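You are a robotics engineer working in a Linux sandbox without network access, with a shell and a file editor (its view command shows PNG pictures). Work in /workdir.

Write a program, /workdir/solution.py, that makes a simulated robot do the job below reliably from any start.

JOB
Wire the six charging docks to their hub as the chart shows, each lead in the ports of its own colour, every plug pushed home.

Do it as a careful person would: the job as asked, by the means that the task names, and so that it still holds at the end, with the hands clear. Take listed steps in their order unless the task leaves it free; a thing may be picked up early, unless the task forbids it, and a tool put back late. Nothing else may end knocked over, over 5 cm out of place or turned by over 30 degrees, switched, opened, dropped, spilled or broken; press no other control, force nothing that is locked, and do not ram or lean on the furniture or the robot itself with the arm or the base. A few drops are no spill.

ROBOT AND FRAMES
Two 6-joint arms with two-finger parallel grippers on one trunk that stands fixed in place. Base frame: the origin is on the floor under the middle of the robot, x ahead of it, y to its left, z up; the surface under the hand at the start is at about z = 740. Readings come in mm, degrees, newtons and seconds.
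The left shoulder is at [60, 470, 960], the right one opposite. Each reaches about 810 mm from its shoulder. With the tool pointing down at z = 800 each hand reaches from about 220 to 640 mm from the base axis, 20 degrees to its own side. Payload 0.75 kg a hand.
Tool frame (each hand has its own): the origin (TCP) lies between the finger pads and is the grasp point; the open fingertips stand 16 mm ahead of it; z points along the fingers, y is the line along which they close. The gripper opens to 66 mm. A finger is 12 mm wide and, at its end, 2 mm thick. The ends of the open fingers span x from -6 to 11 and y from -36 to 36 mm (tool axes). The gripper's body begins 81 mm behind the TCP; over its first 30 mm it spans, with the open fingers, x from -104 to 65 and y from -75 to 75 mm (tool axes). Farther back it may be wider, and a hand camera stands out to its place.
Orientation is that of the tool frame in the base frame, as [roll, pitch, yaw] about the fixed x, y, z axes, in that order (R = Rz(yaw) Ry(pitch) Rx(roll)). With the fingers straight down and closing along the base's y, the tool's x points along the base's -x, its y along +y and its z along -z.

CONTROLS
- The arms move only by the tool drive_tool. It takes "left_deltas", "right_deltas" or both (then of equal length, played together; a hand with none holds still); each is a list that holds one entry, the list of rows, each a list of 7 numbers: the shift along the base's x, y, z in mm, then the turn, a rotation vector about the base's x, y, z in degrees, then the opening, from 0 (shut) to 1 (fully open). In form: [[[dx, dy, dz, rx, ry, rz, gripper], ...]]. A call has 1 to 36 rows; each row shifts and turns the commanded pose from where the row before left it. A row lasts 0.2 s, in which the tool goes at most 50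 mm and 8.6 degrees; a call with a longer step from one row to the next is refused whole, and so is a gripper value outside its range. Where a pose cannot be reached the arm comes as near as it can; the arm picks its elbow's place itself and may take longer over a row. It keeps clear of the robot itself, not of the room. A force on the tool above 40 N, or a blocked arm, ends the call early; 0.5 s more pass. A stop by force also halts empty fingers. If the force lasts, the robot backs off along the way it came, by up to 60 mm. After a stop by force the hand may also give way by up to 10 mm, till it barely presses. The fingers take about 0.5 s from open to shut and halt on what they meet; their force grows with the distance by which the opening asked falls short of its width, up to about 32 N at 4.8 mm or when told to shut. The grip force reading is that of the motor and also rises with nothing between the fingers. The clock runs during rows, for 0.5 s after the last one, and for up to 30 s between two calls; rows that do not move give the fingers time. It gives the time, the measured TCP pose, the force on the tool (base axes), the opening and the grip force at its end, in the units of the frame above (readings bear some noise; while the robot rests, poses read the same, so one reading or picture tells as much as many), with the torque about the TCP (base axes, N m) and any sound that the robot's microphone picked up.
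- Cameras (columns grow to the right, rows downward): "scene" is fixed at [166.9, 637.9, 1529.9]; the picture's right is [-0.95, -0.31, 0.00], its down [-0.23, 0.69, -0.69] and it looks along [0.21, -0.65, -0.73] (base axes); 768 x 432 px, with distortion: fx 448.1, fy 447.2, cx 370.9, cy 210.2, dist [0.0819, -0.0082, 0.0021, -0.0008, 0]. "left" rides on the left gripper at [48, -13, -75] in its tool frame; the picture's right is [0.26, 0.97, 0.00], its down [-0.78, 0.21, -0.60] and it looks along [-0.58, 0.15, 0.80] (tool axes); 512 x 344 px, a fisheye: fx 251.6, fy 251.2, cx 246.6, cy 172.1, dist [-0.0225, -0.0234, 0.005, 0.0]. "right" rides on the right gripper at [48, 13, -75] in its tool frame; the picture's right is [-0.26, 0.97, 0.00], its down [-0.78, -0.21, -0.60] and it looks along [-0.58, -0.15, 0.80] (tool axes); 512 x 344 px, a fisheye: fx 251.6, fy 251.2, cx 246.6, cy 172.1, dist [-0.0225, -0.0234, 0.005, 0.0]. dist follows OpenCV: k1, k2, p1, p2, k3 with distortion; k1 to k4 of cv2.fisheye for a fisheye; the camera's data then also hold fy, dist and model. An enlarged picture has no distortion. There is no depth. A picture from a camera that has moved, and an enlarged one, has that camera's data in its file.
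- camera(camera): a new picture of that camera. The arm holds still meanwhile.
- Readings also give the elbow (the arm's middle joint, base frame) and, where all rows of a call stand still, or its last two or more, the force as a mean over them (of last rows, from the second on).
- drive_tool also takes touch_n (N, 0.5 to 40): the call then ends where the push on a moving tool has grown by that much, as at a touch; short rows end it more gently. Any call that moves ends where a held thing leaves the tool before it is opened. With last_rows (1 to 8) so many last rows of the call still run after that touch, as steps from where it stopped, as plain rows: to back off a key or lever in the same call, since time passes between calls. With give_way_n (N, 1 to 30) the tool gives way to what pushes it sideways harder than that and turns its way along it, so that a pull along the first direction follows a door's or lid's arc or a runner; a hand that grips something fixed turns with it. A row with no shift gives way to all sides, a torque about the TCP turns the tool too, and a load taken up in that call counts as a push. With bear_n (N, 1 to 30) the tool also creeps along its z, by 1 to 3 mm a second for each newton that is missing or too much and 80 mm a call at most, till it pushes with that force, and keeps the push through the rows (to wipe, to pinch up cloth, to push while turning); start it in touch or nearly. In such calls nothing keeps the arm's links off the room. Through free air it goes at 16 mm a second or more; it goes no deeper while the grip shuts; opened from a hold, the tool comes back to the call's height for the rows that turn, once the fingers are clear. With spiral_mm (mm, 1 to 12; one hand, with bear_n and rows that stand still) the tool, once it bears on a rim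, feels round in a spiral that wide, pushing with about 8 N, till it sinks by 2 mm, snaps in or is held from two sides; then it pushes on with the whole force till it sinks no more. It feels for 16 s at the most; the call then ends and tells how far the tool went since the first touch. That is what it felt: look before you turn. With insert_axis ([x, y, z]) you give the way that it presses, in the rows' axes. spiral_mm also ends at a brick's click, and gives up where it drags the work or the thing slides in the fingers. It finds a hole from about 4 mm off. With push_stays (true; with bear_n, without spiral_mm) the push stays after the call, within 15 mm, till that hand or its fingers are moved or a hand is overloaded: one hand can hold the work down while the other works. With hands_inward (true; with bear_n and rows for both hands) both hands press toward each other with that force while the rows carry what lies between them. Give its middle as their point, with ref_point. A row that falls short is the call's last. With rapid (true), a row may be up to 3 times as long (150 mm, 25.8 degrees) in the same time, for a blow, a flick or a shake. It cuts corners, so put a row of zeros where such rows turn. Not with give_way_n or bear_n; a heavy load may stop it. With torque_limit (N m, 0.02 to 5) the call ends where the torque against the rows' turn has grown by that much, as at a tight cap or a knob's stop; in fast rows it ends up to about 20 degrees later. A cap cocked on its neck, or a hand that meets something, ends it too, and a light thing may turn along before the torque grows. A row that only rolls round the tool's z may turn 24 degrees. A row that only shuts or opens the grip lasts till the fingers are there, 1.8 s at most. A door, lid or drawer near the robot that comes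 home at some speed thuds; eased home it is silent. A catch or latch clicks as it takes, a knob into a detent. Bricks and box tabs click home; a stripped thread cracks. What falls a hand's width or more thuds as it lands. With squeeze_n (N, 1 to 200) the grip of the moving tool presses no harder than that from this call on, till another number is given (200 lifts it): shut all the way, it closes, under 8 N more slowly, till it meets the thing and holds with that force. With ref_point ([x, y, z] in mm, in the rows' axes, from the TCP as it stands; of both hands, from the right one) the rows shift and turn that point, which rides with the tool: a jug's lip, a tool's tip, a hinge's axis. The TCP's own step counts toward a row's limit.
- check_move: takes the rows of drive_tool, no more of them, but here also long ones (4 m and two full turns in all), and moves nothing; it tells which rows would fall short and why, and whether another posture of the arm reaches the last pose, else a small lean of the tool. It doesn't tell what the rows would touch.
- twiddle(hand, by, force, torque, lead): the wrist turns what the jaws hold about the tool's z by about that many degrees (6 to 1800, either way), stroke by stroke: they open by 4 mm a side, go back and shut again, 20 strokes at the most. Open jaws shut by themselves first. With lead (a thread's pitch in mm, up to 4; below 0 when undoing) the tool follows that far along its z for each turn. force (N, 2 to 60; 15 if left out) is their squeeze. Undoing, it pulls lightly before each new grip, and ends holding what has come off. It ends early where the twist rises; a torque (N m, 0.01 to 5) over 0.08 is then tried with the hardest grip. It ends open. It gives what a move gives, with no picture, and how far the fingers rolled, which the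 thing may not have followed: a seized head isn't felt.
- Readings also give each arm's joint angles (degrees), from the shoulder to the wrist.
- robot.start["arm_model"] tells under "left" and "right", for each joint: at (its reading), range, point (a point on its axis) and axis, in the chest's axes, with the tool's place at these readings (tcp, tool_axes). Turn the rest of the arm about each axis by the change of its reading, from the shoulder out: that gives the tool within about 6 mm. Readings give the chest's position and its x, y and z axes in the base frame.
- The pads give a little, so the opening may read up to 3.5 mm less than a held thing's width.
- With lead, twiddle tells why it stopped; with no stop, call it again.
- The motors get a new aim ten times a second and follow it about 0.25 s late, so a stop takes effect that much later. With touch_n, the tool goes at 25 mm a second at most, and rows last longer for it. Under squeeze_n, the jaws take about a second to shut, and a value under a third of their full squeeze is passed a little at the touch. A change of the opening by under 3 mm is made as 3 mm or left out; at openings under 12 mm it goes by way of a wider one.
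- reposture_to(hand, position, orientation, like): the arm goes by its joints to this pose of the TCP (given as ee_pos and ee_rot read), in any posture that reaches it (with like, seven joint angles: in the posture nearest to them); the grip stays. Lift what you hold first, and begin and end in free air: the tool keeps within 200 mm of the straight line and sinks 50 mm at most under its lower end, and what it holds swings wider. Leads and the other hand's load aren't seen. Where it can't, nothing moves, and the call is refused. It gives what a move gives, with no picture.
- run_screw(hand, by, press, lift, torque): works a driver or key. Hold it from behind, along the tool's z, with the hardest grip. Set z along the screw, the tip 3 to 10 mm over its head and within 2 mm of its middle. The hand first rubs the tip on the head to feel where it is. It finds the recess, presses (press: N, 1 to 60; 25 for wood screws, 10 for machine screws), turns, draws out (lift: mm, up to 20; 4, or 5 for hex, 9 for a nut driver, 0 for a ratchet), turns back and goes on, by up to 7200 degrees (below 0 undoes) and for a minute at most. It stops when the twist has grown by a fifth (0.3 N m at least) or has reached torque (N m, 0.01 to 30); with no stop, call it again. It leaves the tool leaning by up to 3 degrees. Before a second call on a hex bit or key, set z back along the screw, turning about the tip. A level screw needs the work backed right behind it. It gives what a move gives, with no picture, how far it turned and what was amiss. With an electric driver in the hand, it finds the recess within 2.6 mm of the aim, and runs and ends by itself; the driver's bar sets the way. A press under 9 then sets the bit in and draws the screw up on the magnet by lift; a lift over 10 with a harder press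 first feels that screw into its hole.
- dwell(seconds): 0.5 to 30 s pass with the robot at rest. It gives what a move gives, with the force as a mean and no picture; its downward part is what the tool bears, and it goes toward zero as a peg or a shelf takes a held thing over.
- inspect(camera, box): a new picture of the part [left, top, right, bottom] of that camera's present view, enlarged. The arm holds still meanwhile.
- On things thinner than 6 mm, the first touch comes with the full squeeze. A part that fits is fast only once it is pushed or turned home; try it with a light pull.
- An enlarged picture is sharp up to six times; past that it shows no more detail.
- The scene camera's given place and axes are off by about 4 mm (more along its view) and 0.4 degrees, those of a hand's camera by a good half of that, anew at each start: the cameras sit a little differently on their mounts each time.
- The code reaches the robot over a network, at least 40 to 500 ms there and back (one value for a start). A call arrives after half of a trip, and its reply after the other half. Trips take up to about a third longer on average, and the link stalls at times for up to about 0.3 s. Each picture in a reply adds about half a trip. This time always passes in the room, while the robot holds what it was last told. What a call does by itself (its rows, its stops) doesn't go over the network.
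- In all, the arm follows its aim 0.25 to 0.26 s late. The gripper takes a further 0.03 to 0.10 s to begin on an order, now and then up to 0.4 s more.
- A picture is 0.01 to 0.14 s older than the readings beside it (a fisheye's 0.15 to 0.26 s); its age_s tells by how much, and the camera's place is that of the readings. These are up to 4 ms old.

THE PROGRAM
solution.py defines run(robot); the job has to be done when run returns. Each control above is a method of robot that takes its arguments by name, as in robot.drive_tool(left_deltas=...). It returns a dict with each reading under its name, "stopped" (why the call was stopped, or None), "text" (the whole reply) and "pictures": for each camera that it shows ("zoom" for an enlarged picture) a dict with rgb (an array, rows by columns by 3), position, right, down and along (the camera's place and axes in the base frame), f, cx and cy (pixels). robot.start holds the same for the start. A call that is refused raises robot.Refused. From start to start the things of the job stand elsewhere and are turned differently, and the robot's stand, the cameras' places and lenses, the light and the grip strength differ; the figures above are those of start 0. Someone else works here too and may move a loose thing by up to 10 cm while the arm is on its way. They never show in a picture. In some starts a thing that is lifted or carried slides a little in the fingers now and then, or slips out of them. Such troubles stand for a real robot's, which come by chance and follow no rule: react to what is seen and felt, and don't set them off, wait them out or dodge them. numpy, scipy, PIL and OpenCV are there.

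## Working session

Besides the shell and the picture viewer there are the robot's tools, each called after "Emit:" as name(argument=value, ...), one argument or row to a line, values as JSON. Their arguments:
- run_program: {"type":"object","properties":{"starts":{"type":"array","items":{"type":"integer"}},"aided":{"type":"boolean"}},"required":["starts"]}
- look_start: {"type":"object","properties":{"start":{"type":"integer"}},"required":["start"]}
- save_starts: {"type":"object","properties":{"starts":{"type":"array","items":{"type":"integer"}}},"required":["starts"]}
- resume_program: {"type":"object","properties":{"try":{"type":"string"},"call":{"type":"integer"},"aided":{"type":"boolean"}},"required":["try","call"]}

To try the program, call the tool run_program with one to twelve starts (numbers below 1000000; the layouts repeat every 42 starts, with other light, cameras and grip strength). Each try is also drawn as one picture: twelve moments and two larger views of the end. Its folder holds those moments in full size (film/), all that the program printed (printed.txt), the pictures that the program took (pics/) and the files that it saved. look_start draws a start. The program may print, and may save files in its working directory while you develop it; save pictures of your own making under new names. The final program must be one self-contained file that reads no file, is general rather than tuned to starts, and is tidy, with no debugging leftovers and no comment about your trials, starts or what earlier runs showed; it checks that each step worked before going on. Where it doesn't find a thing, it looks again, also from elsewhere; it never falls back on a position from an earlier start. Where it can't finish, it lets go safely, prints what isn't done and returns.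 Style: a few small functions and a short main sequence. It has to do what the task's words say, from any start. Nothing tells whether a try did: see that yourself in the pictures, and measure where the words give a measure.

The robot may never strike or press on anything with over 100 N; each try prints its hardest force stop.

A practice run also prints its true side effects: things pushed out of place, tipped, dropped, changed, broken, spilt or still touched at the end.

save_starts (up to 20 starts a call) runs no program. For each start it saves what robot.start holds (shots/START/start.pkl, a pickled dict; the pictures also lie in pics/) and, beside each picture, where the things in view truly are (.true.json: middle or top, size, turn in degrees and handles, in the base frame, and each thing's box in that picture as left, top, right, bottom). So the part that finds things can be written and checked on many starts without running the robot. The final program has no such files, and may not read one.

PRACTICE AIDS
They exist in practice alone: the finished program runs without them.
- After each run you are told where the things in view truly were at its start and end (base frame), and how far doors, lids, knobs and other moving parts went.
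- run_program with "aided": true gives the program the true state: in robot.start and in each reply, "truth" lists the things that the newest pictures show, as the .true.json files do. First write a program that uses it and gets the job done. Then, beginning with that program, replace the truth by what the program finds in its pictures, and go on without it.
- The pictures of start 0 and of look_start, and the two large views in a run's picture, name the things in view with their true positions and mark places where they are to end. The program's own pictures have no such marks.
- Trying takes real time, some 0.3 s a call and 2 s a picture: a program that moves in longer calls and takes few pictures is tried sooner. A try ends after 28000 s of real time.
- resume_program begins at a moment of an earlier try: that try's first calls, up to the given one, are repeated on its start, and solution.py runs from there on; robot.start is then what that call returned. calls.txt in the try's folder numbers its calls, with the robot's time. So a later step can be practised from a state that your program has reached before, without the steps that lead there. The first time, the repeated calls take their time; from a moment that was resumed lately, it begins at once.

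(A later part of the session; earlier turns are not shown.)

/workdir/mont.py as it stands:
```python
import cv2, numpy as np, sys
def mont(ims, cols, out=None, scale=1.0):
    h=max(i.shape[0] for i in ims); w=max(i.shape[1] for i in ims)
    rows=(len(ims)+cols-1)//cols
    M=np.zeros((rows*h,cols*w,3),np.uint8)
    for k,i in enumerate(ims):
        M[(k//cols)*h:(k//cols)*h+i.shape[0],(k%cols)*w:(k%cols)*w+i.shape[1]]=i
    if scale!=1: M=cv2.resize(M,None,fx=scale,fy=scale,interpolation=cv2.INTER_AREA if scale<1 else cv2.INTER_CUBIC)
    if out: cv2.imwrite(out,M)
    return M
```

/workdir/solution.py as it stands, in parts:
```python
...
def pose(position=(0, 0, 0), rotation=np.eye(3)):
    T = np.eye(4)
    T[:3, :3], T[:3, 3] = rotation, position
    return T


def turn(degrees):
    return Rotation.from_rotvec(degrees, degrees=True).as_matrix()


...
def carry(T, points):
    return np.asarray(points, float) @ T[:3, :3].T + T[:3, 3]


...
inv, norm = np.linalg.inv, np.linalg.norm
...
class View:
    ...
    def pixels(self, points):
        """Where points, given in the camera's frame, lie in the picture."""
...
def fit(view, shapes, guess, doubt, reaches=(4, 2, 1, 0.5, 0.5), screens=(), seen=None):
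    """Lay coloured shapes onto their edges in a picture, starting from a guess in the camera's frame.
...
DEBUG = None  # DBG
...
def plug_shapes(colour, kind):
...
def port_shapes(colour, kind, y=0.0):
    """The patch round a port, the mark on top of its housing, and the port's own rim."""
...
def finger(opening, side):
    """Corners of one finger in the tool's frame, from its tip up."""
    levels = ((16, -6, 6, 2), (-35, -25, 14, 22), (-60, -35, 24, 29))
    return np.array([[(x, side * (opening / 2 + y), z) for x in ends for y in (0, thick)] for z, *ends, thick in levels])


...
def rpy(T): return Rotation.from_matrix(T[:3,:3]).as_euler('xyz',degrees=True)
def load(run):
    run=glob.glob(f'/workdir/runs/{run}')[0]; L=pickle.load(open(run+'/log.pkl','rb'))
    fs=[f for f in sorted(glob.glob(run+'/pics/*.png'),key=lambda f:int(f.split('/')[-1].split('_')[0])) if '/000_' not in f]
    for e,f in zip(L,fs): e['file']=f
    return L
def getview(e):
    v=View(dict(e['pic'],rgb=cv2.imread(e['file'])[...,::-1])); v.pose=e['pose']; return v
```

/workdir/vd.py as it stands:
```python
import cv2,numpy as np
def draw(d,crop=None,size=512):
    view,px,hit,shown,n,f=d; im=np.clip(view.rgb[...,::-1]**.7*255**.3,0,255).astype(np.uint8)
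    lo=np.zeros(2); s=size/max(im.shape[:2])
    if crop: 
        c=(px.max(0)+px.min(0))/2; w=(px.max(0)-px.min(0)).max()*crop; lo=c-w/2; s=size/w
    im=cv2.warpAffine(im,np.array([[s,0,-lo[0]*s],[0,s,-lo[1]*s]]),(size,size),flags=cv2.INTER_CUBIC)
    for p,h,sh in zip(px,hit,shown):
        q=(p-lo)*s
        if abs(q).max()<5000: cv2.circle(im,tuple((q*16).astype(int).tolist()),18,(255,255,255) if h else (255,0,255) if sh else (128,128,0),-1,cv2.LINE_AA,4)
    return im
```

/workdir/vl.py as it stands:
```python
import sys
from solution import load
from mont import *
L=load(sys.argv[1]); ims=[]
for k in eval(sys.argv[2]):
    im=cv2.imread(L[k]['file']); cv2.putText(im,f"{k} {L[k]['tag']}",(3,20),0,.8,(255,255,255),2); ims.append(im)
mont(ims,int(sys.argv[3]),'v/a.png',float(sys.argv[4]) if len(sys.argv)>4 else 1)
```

```bash
cd /workdir && sed -n 150,300p runs/016_start0/log.txt | grep -v swing | cut -c1-160
```

```text
[74] lying blue flat [0.79 0.6  0.23 0.24 0.15 0.25] [429.12  24.48 745.11] [ -0.19  -5.17 -90.32]
[75] lying blue flat [0.89 0.63 0.25 0.28 0.24 0.08] [429.82  24.78 745.61] [  0.33  -2.38 -90.48]
[75] down 247.1 [ 1.45 -1.39  1.69] F [-1.7  1.9  1.1] w 35.1  
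[75] shut 248.8 [ 1.65 -1.49  1.7 ] F [-4.1  4.1  2.6] w 15.9  
[75] lay down [-130.   -0.  -24.] [ 0.    0.   -0.18] True
[77] lying blue flat [0.91 0.88 0.23 0.3  0.31 0.3 ] [408.93  -6.93 743.07] [  5.68   0.02 -21.97]
[77] GRIP blue flat right (35, 0, 0) True 237.2
[78] lying blue flat [0.65 0.65 0.24 0.21 0.2  0.19] [408.48  -9.23 747.32] [ -3.69  -1.94 157.45]
[78] SETBACK it doesn't lie as it was seen
[80] lying blue flat [0.98 0.96 0.29 0.23 0.32 0.23] [410.17  -9.92 744.78] [  4.83  -0.28 -22.55]
[80] GRIP blue flat right (35, 0, 0) True 276.1
[81] lying blue flat [0.64 0.65 0.28 0.18 0.22 0.04] [408.71  -9.17 747.36] [ -3.41  -2.09 157.4 ]
[81] SETBACK it doesn't lie as it was seen
[83] lying blue flat [0.85 0.85 0.35 0.28 0.34 0.24] [410.47 -10.17 744.08] [  4.5   -0.35 -22.5 ]
[83] GRIP blue flat right (35, 0, 0) True 284.3
[84] lying blue flat [0.65 0.84 0.28 0.19 0.22 0.35] [407.75  -8.46 747.52] [  3.29   2.29 -22.72]
[85] lying blue flat [0.64 0.38 0.27 0.22 0.47 0.34] [408.76  -9.14 747.71] [ -3.95  -2.01 157.33]
[85] SETBACK it doesn't lie as it was seen
[87] lying blue flat [0.88 0.85 0.35 0.31 0.31 0.23] [410.03 -10.1  744.99] [  4.75   0.37 -22.44]
[87] GRIP blue flat right (35, 0, 0) True 295.0
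[88] lying blue flat [0.65 0.64 0.29 0.2  0.17 0.08] [408.85  -8.72 747.21] [ -3.4   -2.04 157.49]
[88] SETBACK it doesn't lie as it was seen
[90] lying blue flat [0.86 0.87 0.3  0.25 0.33 0.27] [410.46 -10.1  744.29] [  4.57   0.22 -22.37]
[90] GRIP blue flat right (35, 0, 0) True 303.2
[91] lying blue flat [0.65 0.65 0.25 0.23 0.13 0.08] [408.56  -9.39 746.98] [ -3.61  -1.93 157.5 ]
[91] SETBACK it doesn't lie as it was seen
[91] RESULT ('blue', 'flat') False
[93] lying red flat [0.98 0.62 0.27 0.42 0.43 0.49] [452.24 -40.65 744.95] [  2.98  -0.52 -85.99]
[93] GRIP red flat right (20, 0, 180) False 311.4
[94] lying red flat [0.86 0.12 0.49 0.45 0.2  0.12] [449.1  -41.65 745.17] [ -0.62   1.99 -85.97]
[95] lying red flat [0.91 0.11 0.49 0.19 0.17 0.15] [449.1  -41.37 745.  ] [ -0.02   1.97 -86.04]
[95] down 322.5 [ 0.61  1.02 -1.91] F [ 0.8  0.5 -1. ] w 26.7  
[95] shut 324.1 [ 0.41  1.42 -1.71] F [0.4 0.4 0.3] w 15.9  
[95] lay down [-70. -30. -24.] [  0.     0.   -45.18] True
[97] lying red flat [0.95 0.62 0.22 0.37 0.78 0.14] [476.44 -60.18 745.11] [ -3.05  -0.89 -58.59]
[97] GRIP red flat right (25, 12, 0) True 340.4
[98] lying red flat [0.81 0.6  0.26 0.22 0.26 0.18] [474.35 -61.67 746.01] [ -0.42  -2.01 -58.14]
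[99] lying red flat [0.81 0.6  0.28 0.25 0.13 0.07] [474.26 -60.99 746.3 ] [ -0.45  -0.92 -58.18]
[99] down 350.9 [-0.95 -0.54 -2.61] F [-3.9 -4.  -0.2] w 27.0  
[99] shut 352.5 [-0.24 -0.54 -1.72] F [ 0.  -1.  -0.6] w 16.2  
[100] held [0.64 0.41 0.41 0.27 0.2 ] [-0.3   0.24  3.49  0.41 -0.32 -0.02] 16.2
[101] port [ 1.03 -0.76  0.38] [0.75 0.77 0.71]
[101]   from [-13.67  -0.49   1.07   0.01   0.02   0.01]
[101]   push 0 [-11.17   2.67  -1.75] [-12.3 -10.6   2.2] 
[101]   push 8 [-10.88   2.57  -1.86] [-15.1  -0.1   4.6] 
[101]   push 14 [-10.78   2.47  -2.17] [-24.2  -3.5   4.7] 
[101]   push 19 [-10.48   2.37  -2.36] [-28.6  -3.4   3.3] 
[101]   push 23 [-10.38   2.37  -2.47] [-26.4   0.7   5.5] 
[101]   push 27 [-10.19   2.26  -2.57] [-34.5  -5.1   3.2] 
[102] held [0.62 0.36 0.35 0.26 0.09] [-0.28 -0.13  0.36 -0.15 -0.19  0.09] 15.9
[103] port [-0.13 -0.18 -1.02] [0.75 0.79 0.7 ]
[103]   from [-14.14  -0.04   2.4    0.14  -0.17   0.12]
[103]   push 0 [-10.34   1.72   0.07] [-14.1 -12.8   4.5] 
[103]   push 8 [-7.05  0.3  -0.04] [-19.4  -7.7   2.6] 
[103]   push 14 [-4.16  0.08 -0.26] [-19.5  -2.3   1.3] 
[103]   push 19 [-1.96  0.37 -0.27] [-22.4   1.9   4.2] ['heard: snap']
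[104] port [-1.46 -0.15  1.25] [0.86 0.75 0.  ]
[104] home? [ 0.14 -0.18 -0.23 -1.08 -0.68 -0.02] [0.54 0.53]
[104] RESULT ('red', 'flat') True
[107] lying yellow flat [0.81 0.13 0.26 0.15 0.22 0.14] [315.72 -70.1  745.6 ] [ -0.02  -1.27 -90.42]
[107] GRIP yellow flat right (25, 0, 0) True 406.0
[108] lying yellow flat [0.66 0.48 0.32 0.35 0.18 0.17] [316.72 -71.89 744.46] [ -0.28  -3.4  -89.88]
[109] lying yellow flat [0.58 0.46 0.25 0.2  0.18 0.08] [317.02 -71.25 745.62] [  0.12  -3.02 -89.82]
[109] down 416.6 [ 0.33 -0.83 -1.93] F [1.  2.1 2.5] w 27.0  
[109] shut 418.2 [-0.16 -0.43 -1.93] F [0.6 3.2 2.2] w 15.7  
[110] held [0.59 0.55 0.35 0.28 0.05] [ 0.09 -0.48  1.13  0.14 -2.04  0.27] 15.9
[111] port [ 2.57 -1.21 -0.38] [0.45 1.   0.12]
[111]   from [-14.26  -0.71  -0.22  -0.28  -0.    -0.22]
[111]   push 0 [-8.74  1.57  1.34] [-10.9  -9.7   3.4] 
[111]   push 8 [-6.74  0.66  1.25] [-14.4  -2.6   2.1] 
[111]   push 14 [-5.45  0.75  1.13] [-22.8  -4.7   3.7] 
[111]   push 19 [-1.55  0.32  0.62] [-19.9   1.4   1.3] ['heard: snap']
[112] port [-1.17 -0.35  1.53] [0.54 0.74 0.  ]
[112] home? [ 0.39 -0.07 -0.03  0.1   0.02  0.64] [0.47 0.53]
[112] RESULT ('yellow', 'flat') True
[114] lying green round [0.39 0.31 0.92 0.84 0.28 0.14] [ 475.73 -424.83  746.19] [  2.17  -0.5  -84.81]
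[114] GRIP green round right (25, 0, 0) True 448.9
[115] lying green round [0.35 0.19 0.85 0.39 0.23 0.19] [ 476.64 -426.99  747.42] [  1.13   0.03 -84.28]
[116] lying green round [0.37 0.37 0.6  0.25 0.26 0.27] [ 476.91 -428.09  747.26] [-0.88 -0.5  95.93]
[116] SETBACK it doesn't lie as it was seen
[118] lying green round [0.42 0.17 0.97 0.95 0.33 0.29] [ 477.75 -426.71  745.85] [  5.16  -0.78 -85.26]
[118] GRIP green round right (25, 0, 0) True 462.9
[119] lying green round [0.25 0.16 0.29 0.83 0.28 0.36] [ 477.22 -426.25  747.7 ] [ -0.     0.45 -84.36]
[120] lying green round [0.14 0.39 0.61 0.29 0.34 0.22] [ 477.37 -427.58  747.35] [-0.7  -0.35 96.05]
[120] SETBACK it doesn't lie as it was seen
[122] lying green round [0.42 0.33 0.97 0.22 0.31 0.28] [ 477.67 -426.57  746.08] [  5.54  -0.68 -85.28]
[122] GRIP green round right (25, 0, 0) True 476.6
[123] lying green round [0.18 0.28 0.31 0.83 0.28 0.47] [ 476.99 -426.83  747.72] [  0.48   0.3  -84.23]
[124] lying green round [0.16 0.36 0.61 0.26 0.24 0.38] [ 476.92 -427.88  747.15] [-1.36 -0.25 95.97]
[124] SETBACK it doesn't lie as it was seen
[126] lying green round [0.4  0.34 0.97 0.95 0.35 0.31] [ 477.27 -426.46  746.18] [  6.02  -0.43 -85.01]
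[126] GRIP green round right (25, 0, 0) True 490.1
[127] lying green round [0.32 0.18 0.25 0.62 0.25 0.4 ] [ 477.15 -428.11  747.04] [-0.86 -0.6  95.95]
[127] SETBACK it doesn't lie as it was seen
[129] lying green round [0.32 0.4  0.97 0.31 0.32 0.3 ] [ 477.71 -426.72  745.82] [  6.47  -0.8  -85.32]
[129] GRIP green round right (25, 0, 0) True 500.6
[130] lying green round [0.34 0.31 0.22 0.85 0.27 0.48] [ 476.83 -426.78  747.72] [  0.04   0.63 -84.31]
[131] lying green round [0.36 0.21 0.49 0.61 0.33 0.29] [ 477.39 -427.87  746.75] [-1.71  0.06 96.23]
[131] SETBACK it doesn't lie as it was seen
[133] lying green round [0.38 0.31 0.97 0.96 0.34 0.3 ] [ 477.15 -426.44  746.18] [  5.86  -0.38 -85.14]
[133] GRIP green round right (25, 0, 0) True 514.2
[134] lying green round [0.29 0.18 0.22 0.85 0.27 0.36] [ 476.78 -426.62  747.55] [  0.3    0.64 -84.42]
[135] lying green round [0.35 0.22 0.49 0.58 0.43 0.27] [ 477.71 -429.12  747.29] [-1.85  0.55 96.13]
[135] SETBACK it doesn't lie as it was seen
[135] RESULT ('green', 'round') False
[137] lying purple round [0.18 0.4  0.87 0.6  0.39 0.17] [ 441.41 -425.31  744.01] [  3.91  -0.91 -76.29]
[137] GRIP purple round right (25, 0, 0) True 527.9
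[138] lying purple round [0.29 0.26 0.77 0.62 0.43 0.35] [ 440.35 -425.45  747.57] [  1.07  -0.48 -76.08]
[139] lying purple round [0.23 0.26 0.83 0.61 0.39 0.34] [ 440.1  -425.47  747.32] [  0.42  -0.48 -76.39]
[139] down 538.8 [ 0.58  0.73 -3.26] F [0.7 0.9 0.4] w 22.9  
[139] shut 540.4 [ 1.48  0.72 -3.16] F [2.5 2.7 0.3] w 11.9  
```

```bash
cd /workdir && sed -n 300,432p runs/016_start0/log.txt | grep -v swing | cut -c1-160; ls runs/016_start0 runs/016_start0/film
```

```text
[140] held [0.62 0.51 0.43 0.35 0.16] [ 2.69 -0.4  -0.77 -1.96 -1.53  0.6 ] 11.9
[141] port [ 1.06  0.34 -0.36] [1. 1. 0.]
[141]   from [-14.28  -0.04   0.09   0.04   0.07  -0.35]
[141]   push 0 [-6.26  0.59  0.65] [-7.8 -0.6  1.9] 
[141]   push 8 [-3.78 -0.12 -1.39] [-11.    0.6  -0.8] 
[141]   push 14 [-2.19 -0.23 -1.51] [-19.4   0.    0.3] 
[141]   push 19 [ 0.43 -0.05 -1.52] [-21.2   1.   -1.4] 
[141]   push 23 [ 1.71 -0.45 -1.53] [-22.4   0.7  -0.6] ['heard: snap']
[142] port [1.29 0.75 0.01] [0.98 1.   0.  ]
[142] home? [-0.05  0.1  -0.02 -3.05  0.02  0.54] [0.6  0.75]
[142] RESULT ('purple', 'round') True
[144] lying orange round [0.4  0.41 0.91 0.97 0.34 0.32] [ 492.72 -384.49  745.59] [ -4.51   2.86 -48.99]
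[144] GRIP orange round right (20, 0, 0) True 570.4
[145] lying orange round [0.29 0.23 0.19 0.58 0.31 0.18] [ 491.63 -387.83  746.8 ] [ -1.75   0.29 128.26]
[145] SETBACK it doesn't lie as it was seen
[147] lying orange round [0.3  0.41 0.95 0.61 0.27 0.24] [ 492.14 -386.72  745.92] [  0.75   0.19 -51.63]
[147] GRIP orange round right (20, 0, 0) True 580.9
[148] lying orange round [0.29 0.26 0.75 0.26 0.15 0.21] [ 490.74 -386.93  747.31] [  0.33   0.36 -51.93]
[149] lying orange round [0.33 0.23 0.56 0.76 0.27 0.31] [ 490.56 -386.75  747.16] [  0.23   0.14 -52.02]
[149] down 591.2 [ 1.24  0.08 -2.94] F [-1.5 -0.7 -0.1] w 22.6  
[149] shut 592.8 [ 1.45  0.18 -2.94] F [-3.  -0.2  3.1] w 11.9  
[150] held [0.69 0.57 0.42 0.27 0.49] [ 0.87 -0.32 -0.08 -1.38 -0.44 -0.89] 11.9
[151] port [ 2.64  0.17 -1.28] [1. 1. 0.]
[151]   from [-14.61  -1.91   1.07  -0.05   0.04  -0.2 ]
[151]   push 0 [-7.82 -0.26 -0.69] [-7.5 -1.1  2.2] 
[151]   push 8 [-6.12 -0.36 -0.1 ] [-11.8  -0.2   1.9] 
[151]   push 14 [-3.22 -0.28 -0.43] [-13.7   1.    1.4] 
[151]   push 19 [-0.73 -0.38 -0.35] [-17.2   0.5   0.9] ['heard: snap']
[152] port [ 2.24 -0.06 -0.89] [0.88 1.   0.  ]
[152] home? [-0.5  -0.12 -0.07  0.85  0.2   0.84] [0.89 0.53]
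[152] RESULT ('orange', 'round') True
[154] lying red round [0.4  0.26 1.   0.84 0.15 0.19] [449.66 240.74 744.24] [-5.21  1.63 79.76]
[154] GRIP red round left (25, 0, 0) True 624.6
[155] lying red round [0.35 0.2  0.63 0.86 0.52 0.21] [443.81 240.84 747.41] [ 0.11  1.33 80.32]
[156] lying red round [0.33 0.23 0.63 0.83 0.25 0.37] [443.65 240.61 747.43] [-0.37  0.49 80.2 ]
[156] down 634.8 [ 1.74 -0.46  2.27] F [-2.4  1.1  0.8] w 30.7  
[156] shut 636.4 [ 2.04 -0.66  2.27] F [ 0.3 -1.6  1.6] w 11.9  
[157] held [0.83] [-1.65  0.69  1.31  2.3   1.59  0.13] 11.9
[158] port [ 6.   -0.02 -2.  ] [0. 0. 0.]
[159] held [0.51 0.66 0.46 0.33 0.17] [ 3.08  0.59 -1.07 -0.66 -7.55 -0.8 ] 11.9
[160] port [ 2.   -0.01  0.  ] [0. 0. 0.]
[161] held [0.72 0.54 0.79 0.38 0.37] [-3.91 -1.45  2.17 -0.77  8.97 -0.17] 11.9
[162] port [ 1. -0.  1.] [0. 0. 0.]
[163] held [0.74 0.62 0.5  0.48 0.19] [-1.69 -0.23  0.88  4.58  1.05 -0.05] 11.9
[164] port [ 5.    0.98 -1.  ] [0. 0. 0.]
[165] held [0.68 0.6  0.45 0.47 0.12] [-1.58 -0.32  0.66  1.27  2.57 -0.06] 11.9
[166] port [ 6.    0.98 -1.  ] [0. 0. 0.]
[167] held [0.64 0.6  0.52 0.65 0.15] [  3.45   0.61   5.22  -0.92 -20.72  -0.65] 11.9
[167] SETBACK it has slid too far in the fingers
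[167] lay down [-70.   0. -24.] [ 0.    0.   -0.18] True
[169] lying red round [0.19 0.21 0.9  0.64 0.43 0.32] [466.99  81.72 744.95] [-4.27  0.58 -0.27]
[169] GRIP red round left (25, 0, 0) True 685.5
[170] lying red round [0.28 0.21 0.79 0.63 0.41 0.38] [467.41  80.18 747.09] [-0.89  2.13 -0.52]
[171] lying red round [0.24 0.27 0.86 0.61 0.45 0.27] [467.52  80.31 747.38] [ 0.19  1.53 -0.47]
[171] down 695.8 [0.19 1.55 0.31] F [-0.4  2.2  0.6] w 22.9  
[171] shut 697.4 [1.28 1.15 1.09] F [-0.1  0.3  1.2] w 11.9  
[172] held [0.69 0.62 0.43 0.23 0.39] [-0.22  0.76  0.65  1.32  1.03 -0.37] 11.9
[173] port [ 3.   -0.01 -1.  ] [0. 0. 0.]
[174] held [0.64 0.62 0.55 0.32 0.4 ] [-0.98 -0.25  0.52  1.13  1.21  0.04] 11.9
[175] port [ 3.    0.99 -1.  ] [0. 0. 0.]
[176] held [0.65 0.62 0.53 0.4  0.23] [-0.86 -0.08  0.39  0.43  1.06  0.23] 11.9
[177] port [ 6.   -0.02 -1.  ] [0. 0. 0.]
[178] held [0.71 0.54 0.59 0.36 0.25] [-2.01 -0.19  1.01 -0.43  0.7  -0.14] 11.9
[179] port [ 1. -0.  0.] [0. 0. 0.]
[180] held [0.68 0.59 0.52 0.39 0.16] [ 0.07  0.12 -0.04 -0.12 -0.18  0.18] 11.9
[181] port [ 6.    0.98 -1.  ] [0. 0. 0.]
[182] held [0.71 0.55 0.59 0.32 0.2 ] [ 0.08  0.14 -0.04 -0.52 -0.05  0.25] 11.9
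[183] port [ 1. -0. -0.] [0. 0. 0.]
[183] SETBACK it doesn't go in
[183] lay down [-70.   0. -24.] [ 0.    0.   -0.18] True
[185] lying red round [0.34 0.19 0.94 0.64 0.41 0.29] [466.05  83.72 744.67] [-3.9   0.43  0.27]
[185] GRIP red round left (25, 0, 0) True 748.1
[186] lying red round [0.23 0.28 0.78 0.63 0.41 0.38] [466.13  82.21 747.1 ] [-1.25  1.73  0.02]
[187] lying red round [0.31 0.23 0.85 0.61 0.4  0.36] [466.47  81.14 747.18] [-0.16  1.29 -0.1 ]
[187] down 758.1 [ 0.62 -0.7   1.29] F [ 2.3 -0.8  0.2] w 22.9  
[187] shut 759.7 [ 0.13 -0.9   1.1 ] F [ 1.2 -0.5 -0.1] w 11.9  
[188] held [0.69 0.58 0.47 0.3  0.24] [-0.58  0.7  -0.06  1.63  0.73  0.15] 11.9
[189] port [ 6.   -0.02 -2.  ] [0. 0. 0.]
[190] held [0.66 0.57 0.56 0.33 0.23] [-1.86 -0.41  0.96  1.97  2.1  -0.1 ] 11.9
[191] port [ 6.    0.98 -2.  ] [0. 0. 0.]
[192] held [0.68 0.64 0.5  0.32 0.26] [-1.98 -0.08  1.01 -0.79  1.24  0.06] 11.9
[193] port [ 6.    0.98 -2.  ] [0. 0. 0.]
[194] held [0.71 0.55 0.5  0.4  0.19] [ 2.85  0.3  -1.43  0.36 -1.54  0.18] 11.9
[195] port [ 1. -0. -0.] [0. 0. 0.]
[196] held [0.7  0.48 0.57 0.3  0.17] [-2.   -0.2   1.17 -0.82 -0.44 -0.41] 11.9
[197] port [ 2.   -0.01  0.  ] [0. 0. 0.]
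[198] held [0.66 0.65 0.7  0.35 0.44] [-4.44 -1.07  1.94  2.06  8.08  0.07] 11.9
[198] SETBACK it has slid too far in the fingers
[198] lay down [-70.   0. -24.] [ 0.    0.   -0.18] True
[200] lying red round [0.16 0.14 0.93 0.64 0.42 0.32] [466.59  82.52 745.12] [-4.32  0.98  0.02]
[200] GRIP red round left (25, 0, 0) True 807.3
[201] lying red round [0.27 0.23 0.75 0.63 0.44 0.38] [466.76  81.32 747.13] [-1.14  1.94 -0.15]
[202] lying red round [0.26 0.28 0.86 0.61 0.48 0.36] [466.97  80.86 747.38] [-0.05  1.24 -0.12]
[202] down 817.5 [ 0.73 -0.38  0.49] F [-3.1  4.1 -0.1] w 22.9  
[202] shut 819.1 [ 0.14 -1.08  0.6 ] F [-0.7  1.9 -0.7] w 11.9  
[203] held [0.68 0.42 0.4  0.25 0.32] [-0.86  0.54 -0.28  1.97  0.92  0.17] 11.9
[204] port [ 6.   -1.02 -2.  ] [0. 0. 0.]
[205] held [0.64 0.55 0.59 0.31 0.45] [-2.04 -0.4   1.11  1.25  2.08 -0.12] 11.9
[206] port [ 4.   -0.01 -1.  ] [0. 0. 0.]
[207] held [0.68 0.69 0.55 0.38 0.3 ] [ 4.55  0.69 -1.93 -0.77 -7.33 -0.47] 11.9
[208] port [ 5.   -0.02 -1.  ] [0. 0. 0.]
[209] held [0.74 0.5  0.79 0.39 0.24] [-3.48 -0.62  1.88 -0.64  6.86  0.61] 11.9
[210] port [ 5.   -0.02 -1.  ] [0. 0. 0.]
[211] held [0.65 0.63 0.42 0.22 0.39] [-1.94  0.06  1.15 -0.17 -0.34 -0.05] 11.9
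[212] port [ 5.   -0.02 -1.  ] [0. 0. 0.]
[213] held [0.71 0.48 0.68 0.31 0.44] [ 0.03 -0.09 -0.04  0.36  0.01 -0.12] 11.9
[214] port [ 4.    0.99 -1.  ] [0. 0. 0.]
[214] SETBACK it doesn't go in
[214] lay down [-70.   0. -24.] [ 0.    0.   -0.18] True
runs/016_start0:
calls.txt
film
film.png
log.pkl
log.txt
pics
printed.txt
solution.py

runs/016_start0/film:
00_0s.png
01_36s.png
02_86s.png
03_125s.png
04_199s.png
05_276s.png
06_428s.png
07_591s.png
08_730s.png
09_856s.png
10_1055s.png
11_1210s.png
```

```bash
cd /workdir && python3 vl.py 016_start0 "[45,46,47,61,78,116,145,157,158,251,252,289]" 4 0.75
```

```text
(no output)
```

View /workdir/v/a.png

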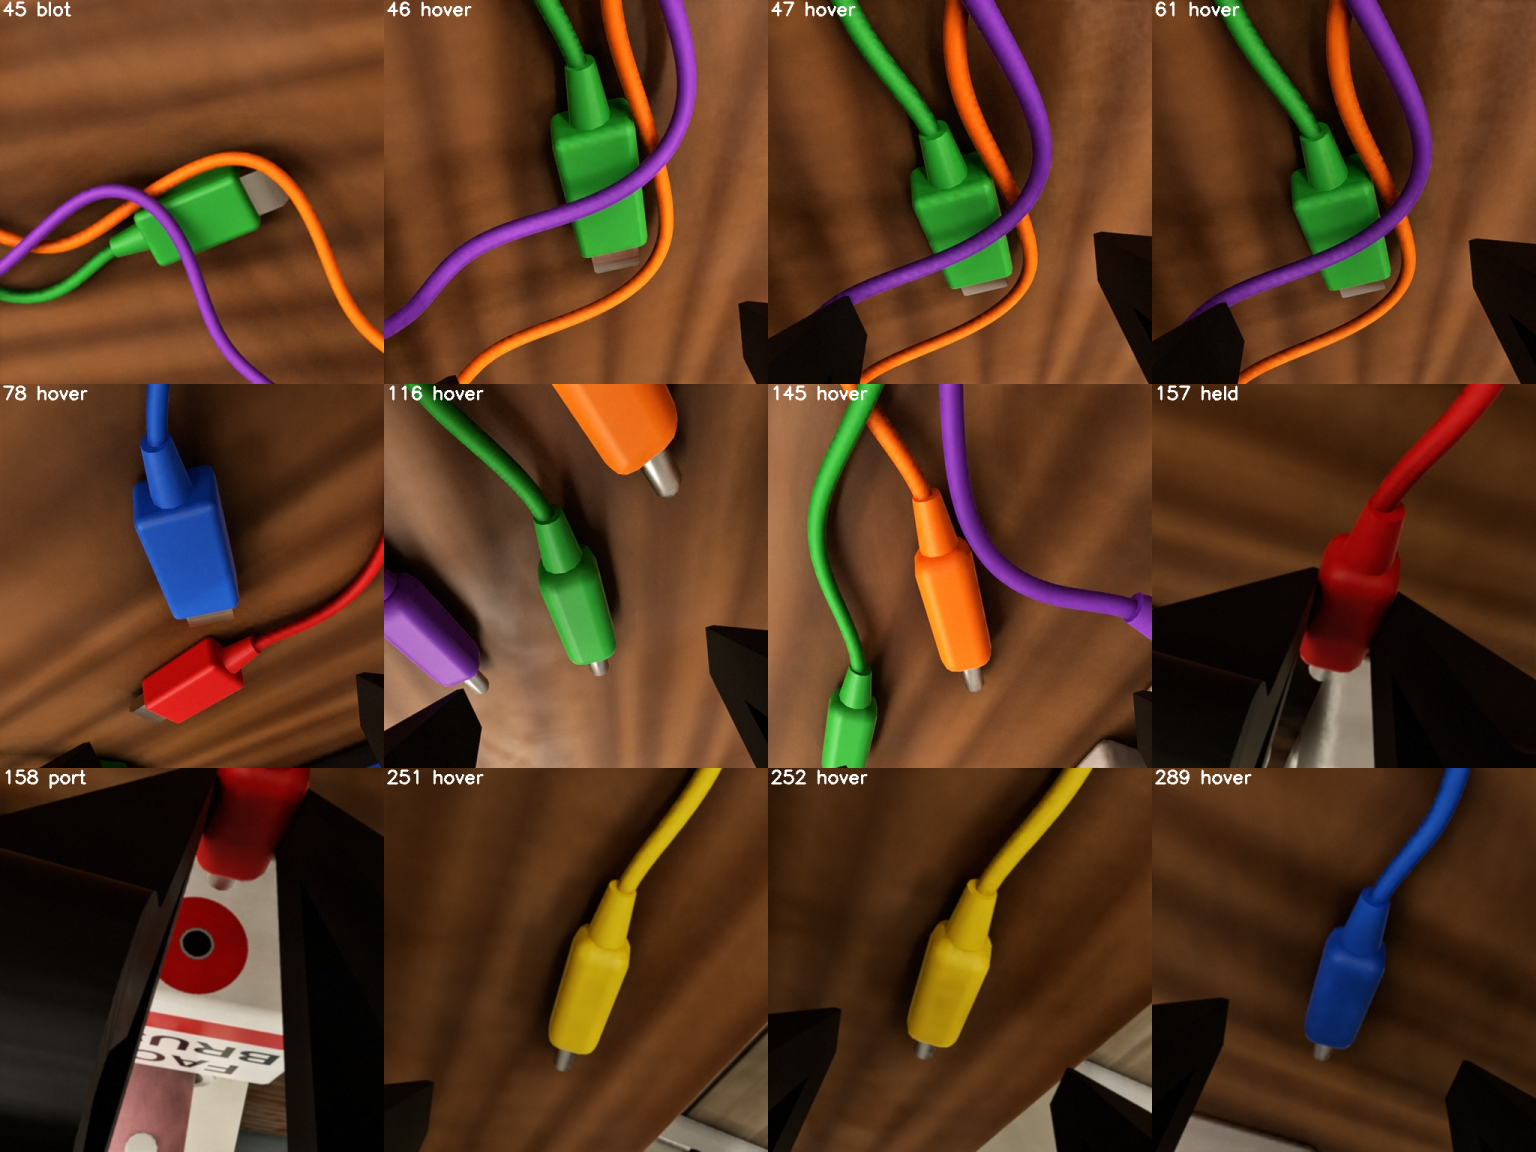

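View /workdir/runs/016_start0/film.png

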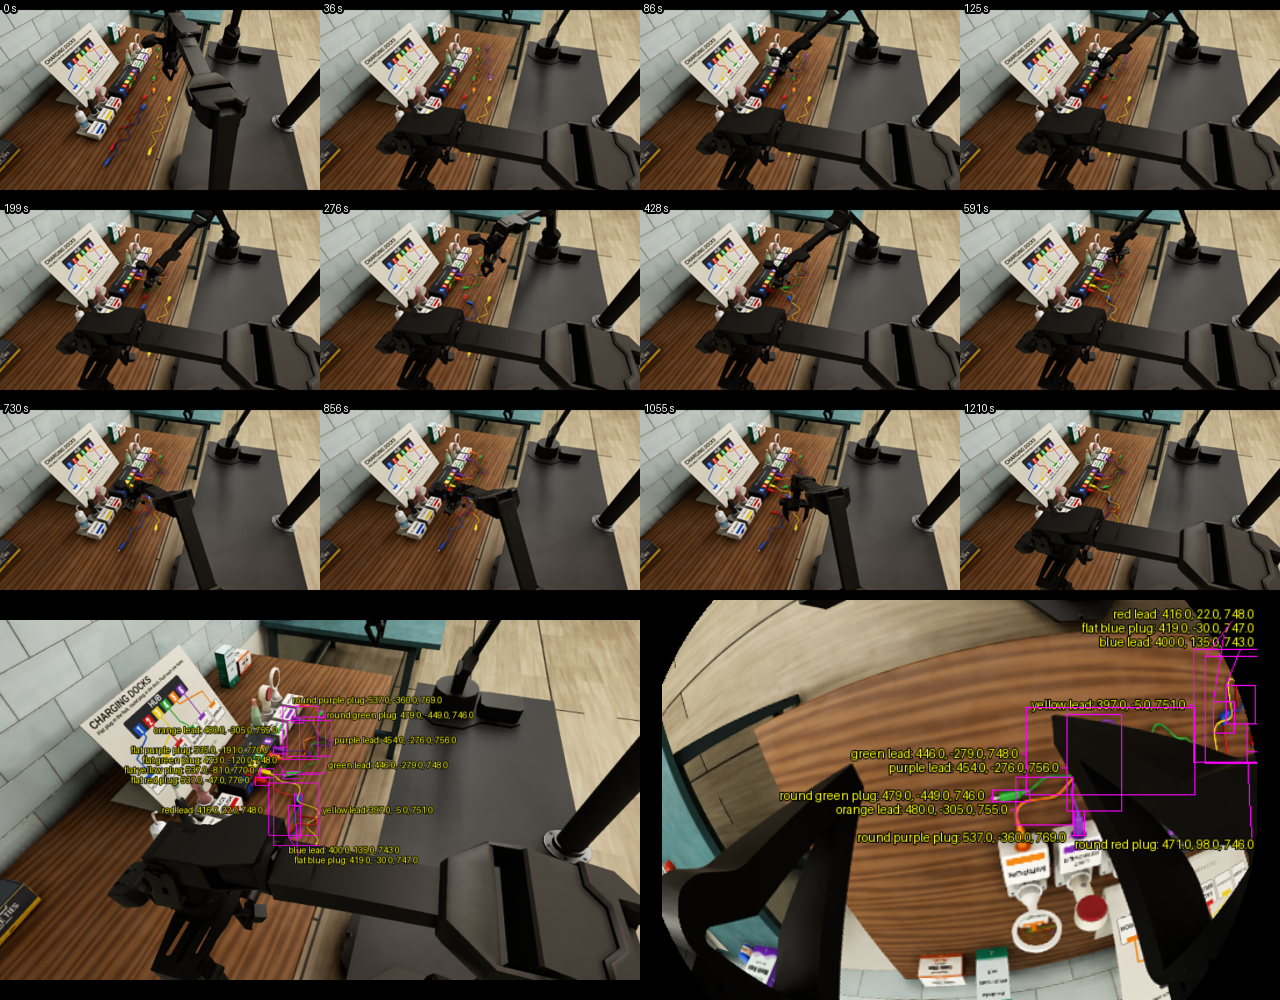

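```bash
cd /workdir && grep -n "^\[\(6[1-9]\|7[0-3]\)\]" runs/016_start0/log.txt | cut -c1-170; python3 vl.py 016_start0 "[62,63,64,65,66,67,68,69,70,71,72,73]" 4 0.75
```

```text
119:[61] lying green flat [0.74 0.16 0.26 0.25 0.17 0.18] [ 454.03 -211.82  745.85] [  0.46  -2.46 101.35]
120:[61] down 187.2 [5.11 3.64 7.55] F [-2.7 -1.2 10.8] w 26.7  
121:[61] shut 188.8 [6.91 3.52 7.14] F [-0.6  0.2  6.2] w 16.2  
122:[61] swing right 40 [ 43.52  36.45  91.6  -29.04  36.99  64.8 ]
123:[62] held [0.2  0.16 0.22 0.13 0.4 ] [ -1.55  -1.12 -10.38  -0.09  22.8   -0.07] 15.7
124:[62] SETBACK it doesn't sit well in the fingers
125:[62] lay down [-70.   0. -24.] [ 0.    0.   -0.18] True
126:[62] swing right 0 [ 47.96  37.05  87.6  -28.25  41.69  67.18]
127:[62] swing right 0 [ 55.67   6.44  94.32 -10.33  72.7   58.15]
128:[64] lying green flat [0.7  0.43 0.29 0.28 0.13 0.23] [ 475.21 -111.91  746.01] [ 0.82 -1.63 19.27]
129:[64] GRIP green flat right (25, 0, 0) True 206.7
130:[64] swing right 0 [ 44.83  35.6   90.37 -19.67  32.8   40.15]
131:[65] lying green flat [0.41 0.37 0.22 0.24 0.15 0.19] [ 472.87 -111.9   747.19] [-0.76 -0.32 18.85]
132:[65] SETBACK it doesn't lie as it was seen
133:[65] swing right 0 [ 55.67   6.44  94.32 -10.33  72.7   58.15]
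134:[67] lying green flat [0.71 0.43 0.3  0.13 0.23 0.17] [ 475.66 -111.65  745.61] [ 0.9  -1.97 19.29]
135:[67] GRIP green flat right (25, 0, 0) True 215.9
136:[67] swing right 0 [ 44.8   35.72  90.24 -19.64  32.8   40.07]
137:[68] lying green flat [0.41 0.29 0.26 0.23 0.19 0.04] [ 472.99 -111.78  747.31] [-2.06 -0.5  18.91]
138:[68] SETBACK it doesn't lie as it was seen
139:[68] swing right 0 [ 55.67   6.44  94.32 -10.33  72.7   58.15]
140:[70] lying green flat [0.69 0.46 0.3  0.17 0.18 0.2 ] [ 474.98 -111.54  746.13] [ 0.41 -1.93 19.26]
141:[70] GRIP green flat right (25, 0, 0) True 225.5
142:[70] swing right 0 [ 44.88  35.6   90.34 -19.69  32.85  40.22]
143:[71] lying green flat [0.38 0.29 0.28 0.12 0.16 0.05] [ 471.97 -111.92  747.43] [ 0.59 -1.67 19.18]
144:[71] SETBACK it doesn't lie as it was seen
145:[71] RESULT ('green', 'flat') False
146:[71] swing right 0 [ 65.06  34.54  51.26 -10.84  89.14  64.7 ]
147:[73] lying blue flat [1.   0.2  0.25 0.44 0.61 0.19] [434.7   30.18 744.22] [  2.53   0.92 -90.83]
148:[73] GRIP blue flat left (20, 0, 0) False 49.2
149:[73] swing right 0 [ -1.96 -11.41 110.84  -0.3   90.61  -1.98]
150:[73] swing left 0 [ 44.3   45.32  70.49  18.5   51.62 -56.49]
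```

View /workdir/v/a.png

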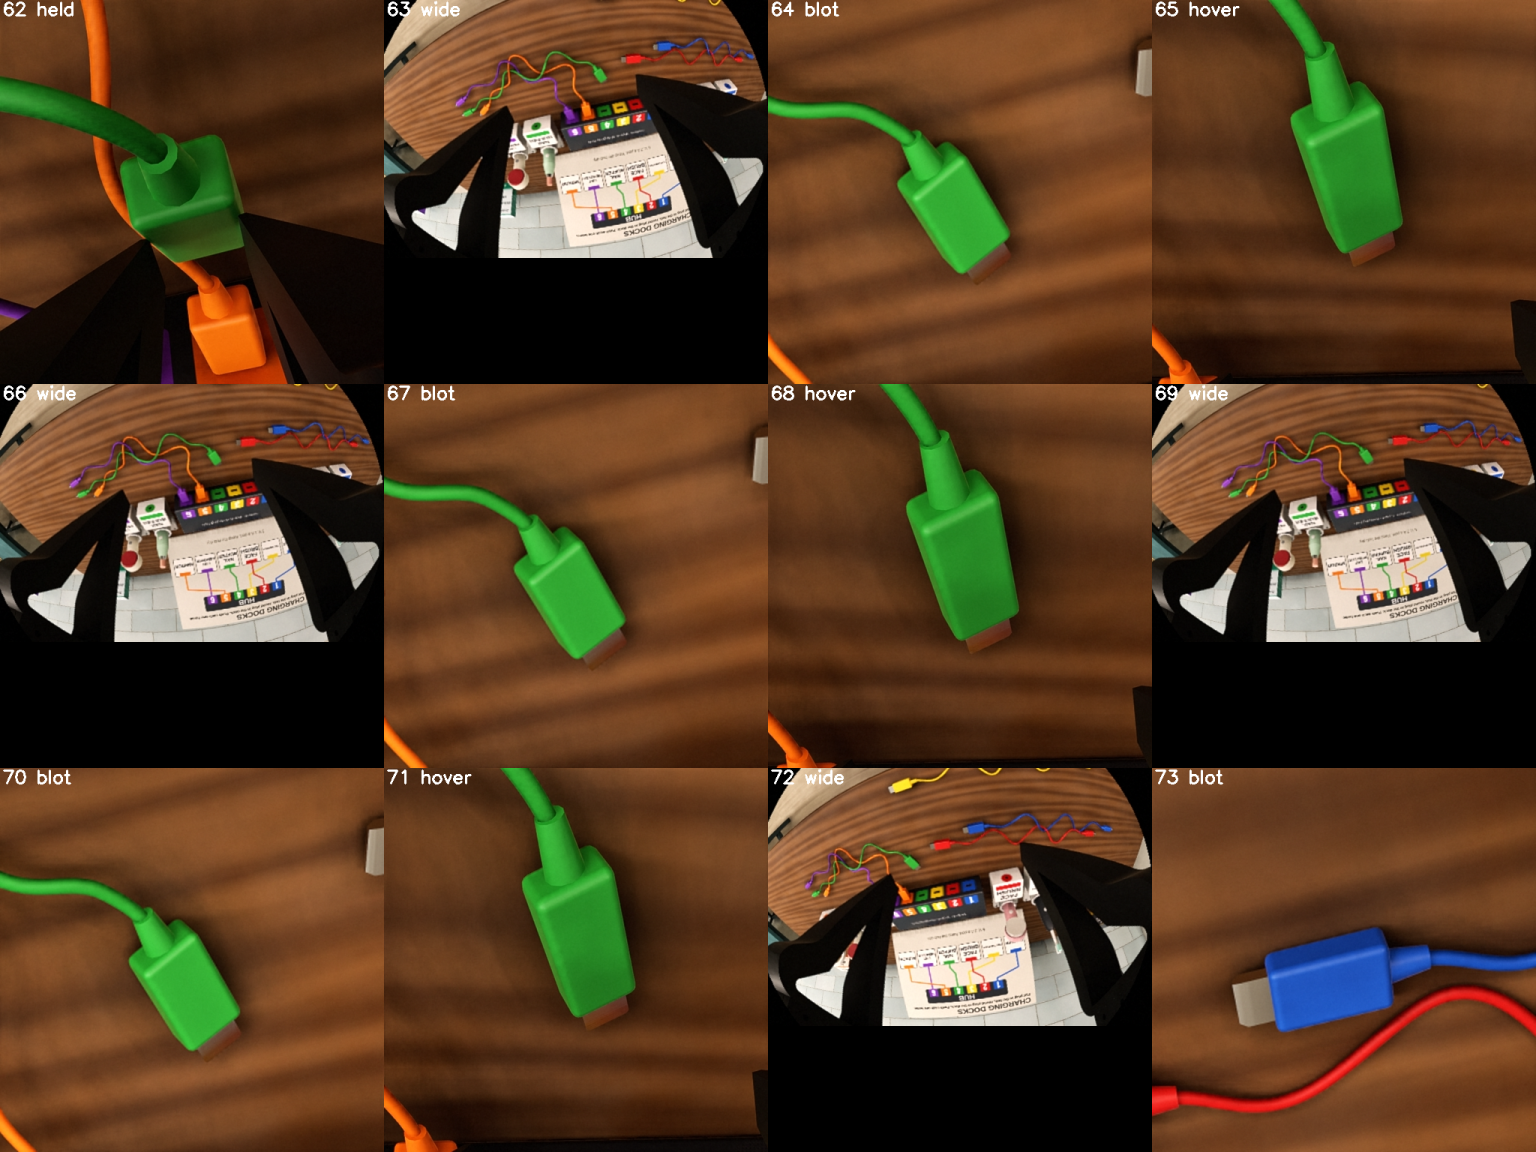

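```bash
cd /workdir && cat > t1.py <<'EOF'
import solution as S, numpy as np, cv2, sys
from solution import *
from vd import draw
from mont import mont
L=load('016_start0')
ims=[]
def lying(i,colour,kind,mid,yaw):
    v=getview(L[i]); S.DEBUG=[]
    T=pose(mid,turn([0,0,yaw]))@pose([15.5,0,0])
    T,m=fit(v,plug_shapes(colour,kind),inv(v.pose)@T,[3,3,3,5,5,5],(3,2,1,.5),seen=free_outline)
    print(i,m,carry(v.pose@T,[-15.5,0,0]),rpy(v.pose@T))
    ims.append(draw(S.DEBUG[-1],1.4,500))
lying(65,'green','flat',[472.9,-111.9,747],19)
lying(78,'blue','flat',[408.5,-9.2,747],-22.5)
lying(116,'green','round',[476.9,-427,747],-84.3)
lying(252,'yellow','round',[318.5,145.7,746],101)
lying(289,'blue','round',[466.7,256,746],10)
lying(145,'orange','round',[490.7,-387,746],-52)
mont(ims,3,'v/a.png',1)
EOF
python3 t1.py
```

```text
65 [0.62 0.5 ] [ 469.8  -112.06  752.04] [-2.27  4.12 19.4 ]
78 [0.98 0.4 ] [407.37  -8.73 747.62] [  3.29   2.33 -22.64]
116 [0.92 0.53] [ 476.83 -426.68  747.56] [  0.26  -0.   -84.25]
252 [0.62 0.83] [318.35 146.51 744.41] [ 0.1  -4.09 98.19]
289 [1.   0.41] [467.12 256.25 746.55] [-0.24  0.38  9.48]
145 [0.93 0.14] [ 490.9  -386.85  747.22] [  0.92   0.45 -51.88]
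```

View /workdir/v/a.png

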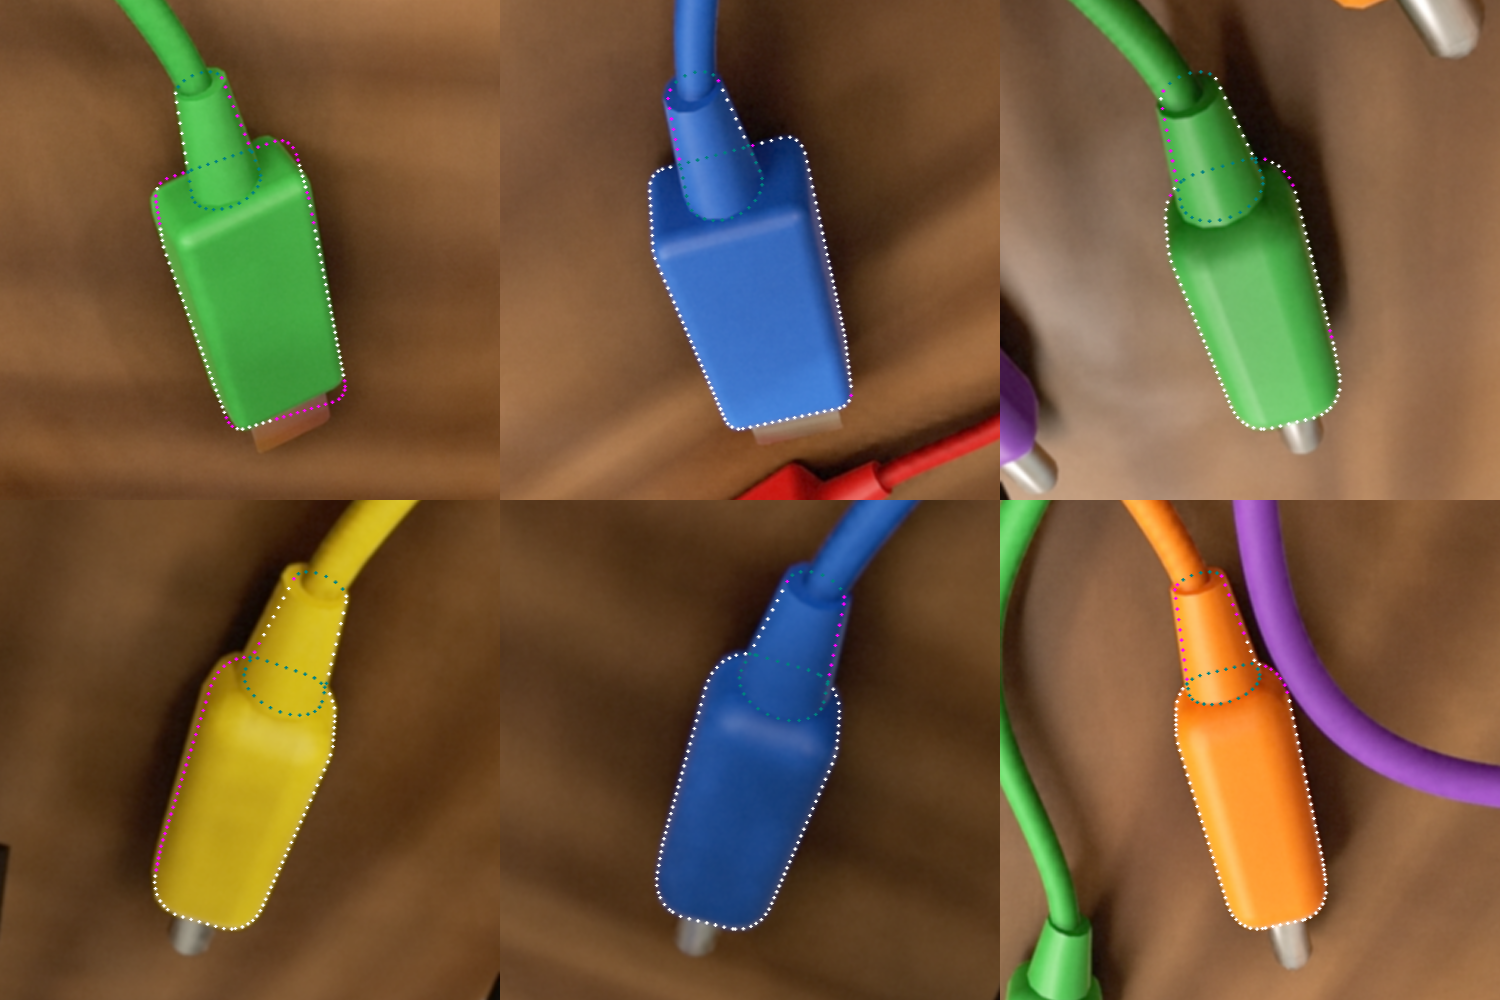

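```bash
cd /workdir && cat > t2.py <<'EOF'
import solution as S, numpy as np, cv2, sys
from solution import *
from vd import draw
from mont import mont
L=load('016_start0')
ims=[]
ports=L[0]['ports']
for i in (158,275,141,101):
    e=L[i]; v=getview(e); colour,kind=e['key']
    im=cv2.imread(e['file'])
    for sh in port_shapes(colour,kind):
        px=v.pixels(carry(inv(v.pose)@ports[colour,kind],sh[1]))
        cv2.polylines(im,[px.astype(np.int32)],True,(255,255,0),1)
    pads=inv(e['mount'])
    for side in (1,-1):
        px=v.pixels(carry(pads,finger(e['w'],side).reshape(-1,3)))
        cv2.polylines(im,[cv2.convexHull(px.astype(np.int32))],True,(0,255,255),1)
    px=v.pixels(carry(e['H'],plug_shapes(colour,kind)[0][1]))
    cv2.polylines(im,[cv2.convexHull(px.astype(np.int32))],True,(255,0,255),1)
    print(carry(e['mount']@e['H'],[-16,0,0]))
    ims.append(im)
mont(ims,4,'v/a.png',.8)
EOF
python3 t2.py
```

```text
[ 1.53  0.65 12.05]
[-0.36  1.2  12.87]
[-3.57  1.82 11.61]
[-0.13  2.63 10.14]
```

View /workdir/v/a.png

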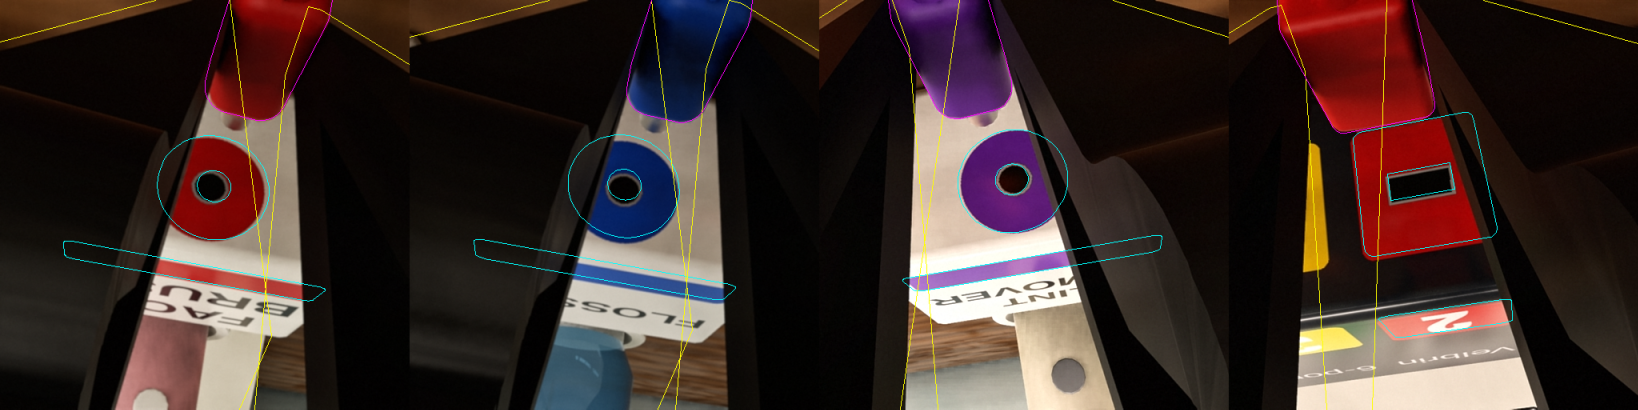

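```bash
cd /workdir && cat > t3.py <<'EOF'
from solution import *
from mont import mont
L=load('016_start0')
ims=[]
for i in (158,141,101,29):
    e=L[i]; im=cv2.imread(e['file']); im=(255*(im/255.)**.45).astype(np.uint8); v=getview(e)
    side=carry(e['mount']@e['H'],[-16,0,0])[1]; sg=-1 if e['cam']=='left' else 1
    pads=inv(e['mount'])@pose([0,side,0]); w=e['w']+1
    for s,col in ((sg,(0,255,255)),(-sg,(255,255,0))):
        for z in (16,0,-10,-20,-30):
            P=np.array([[x,s*w/2,z] for x in range(-25,16,5)]); px=v.pixels(carry(pads,P))
            for p,q in zip(px,P):
                if abs(p).max()<600: cv2.circle(im,tuple(p.astype(int).tolist()),2,col,-1); cv2.putText(im,f'{q[0]:.0f},{q[2]:.0f}',tuple((p+[3,0]).astype(int).tolist()),0,.35,col,1)
    ims.append(im)
mont(ims,2,'v/a.png',1.4)
EOF
python3 t3.py
```

```text
(no output)
```

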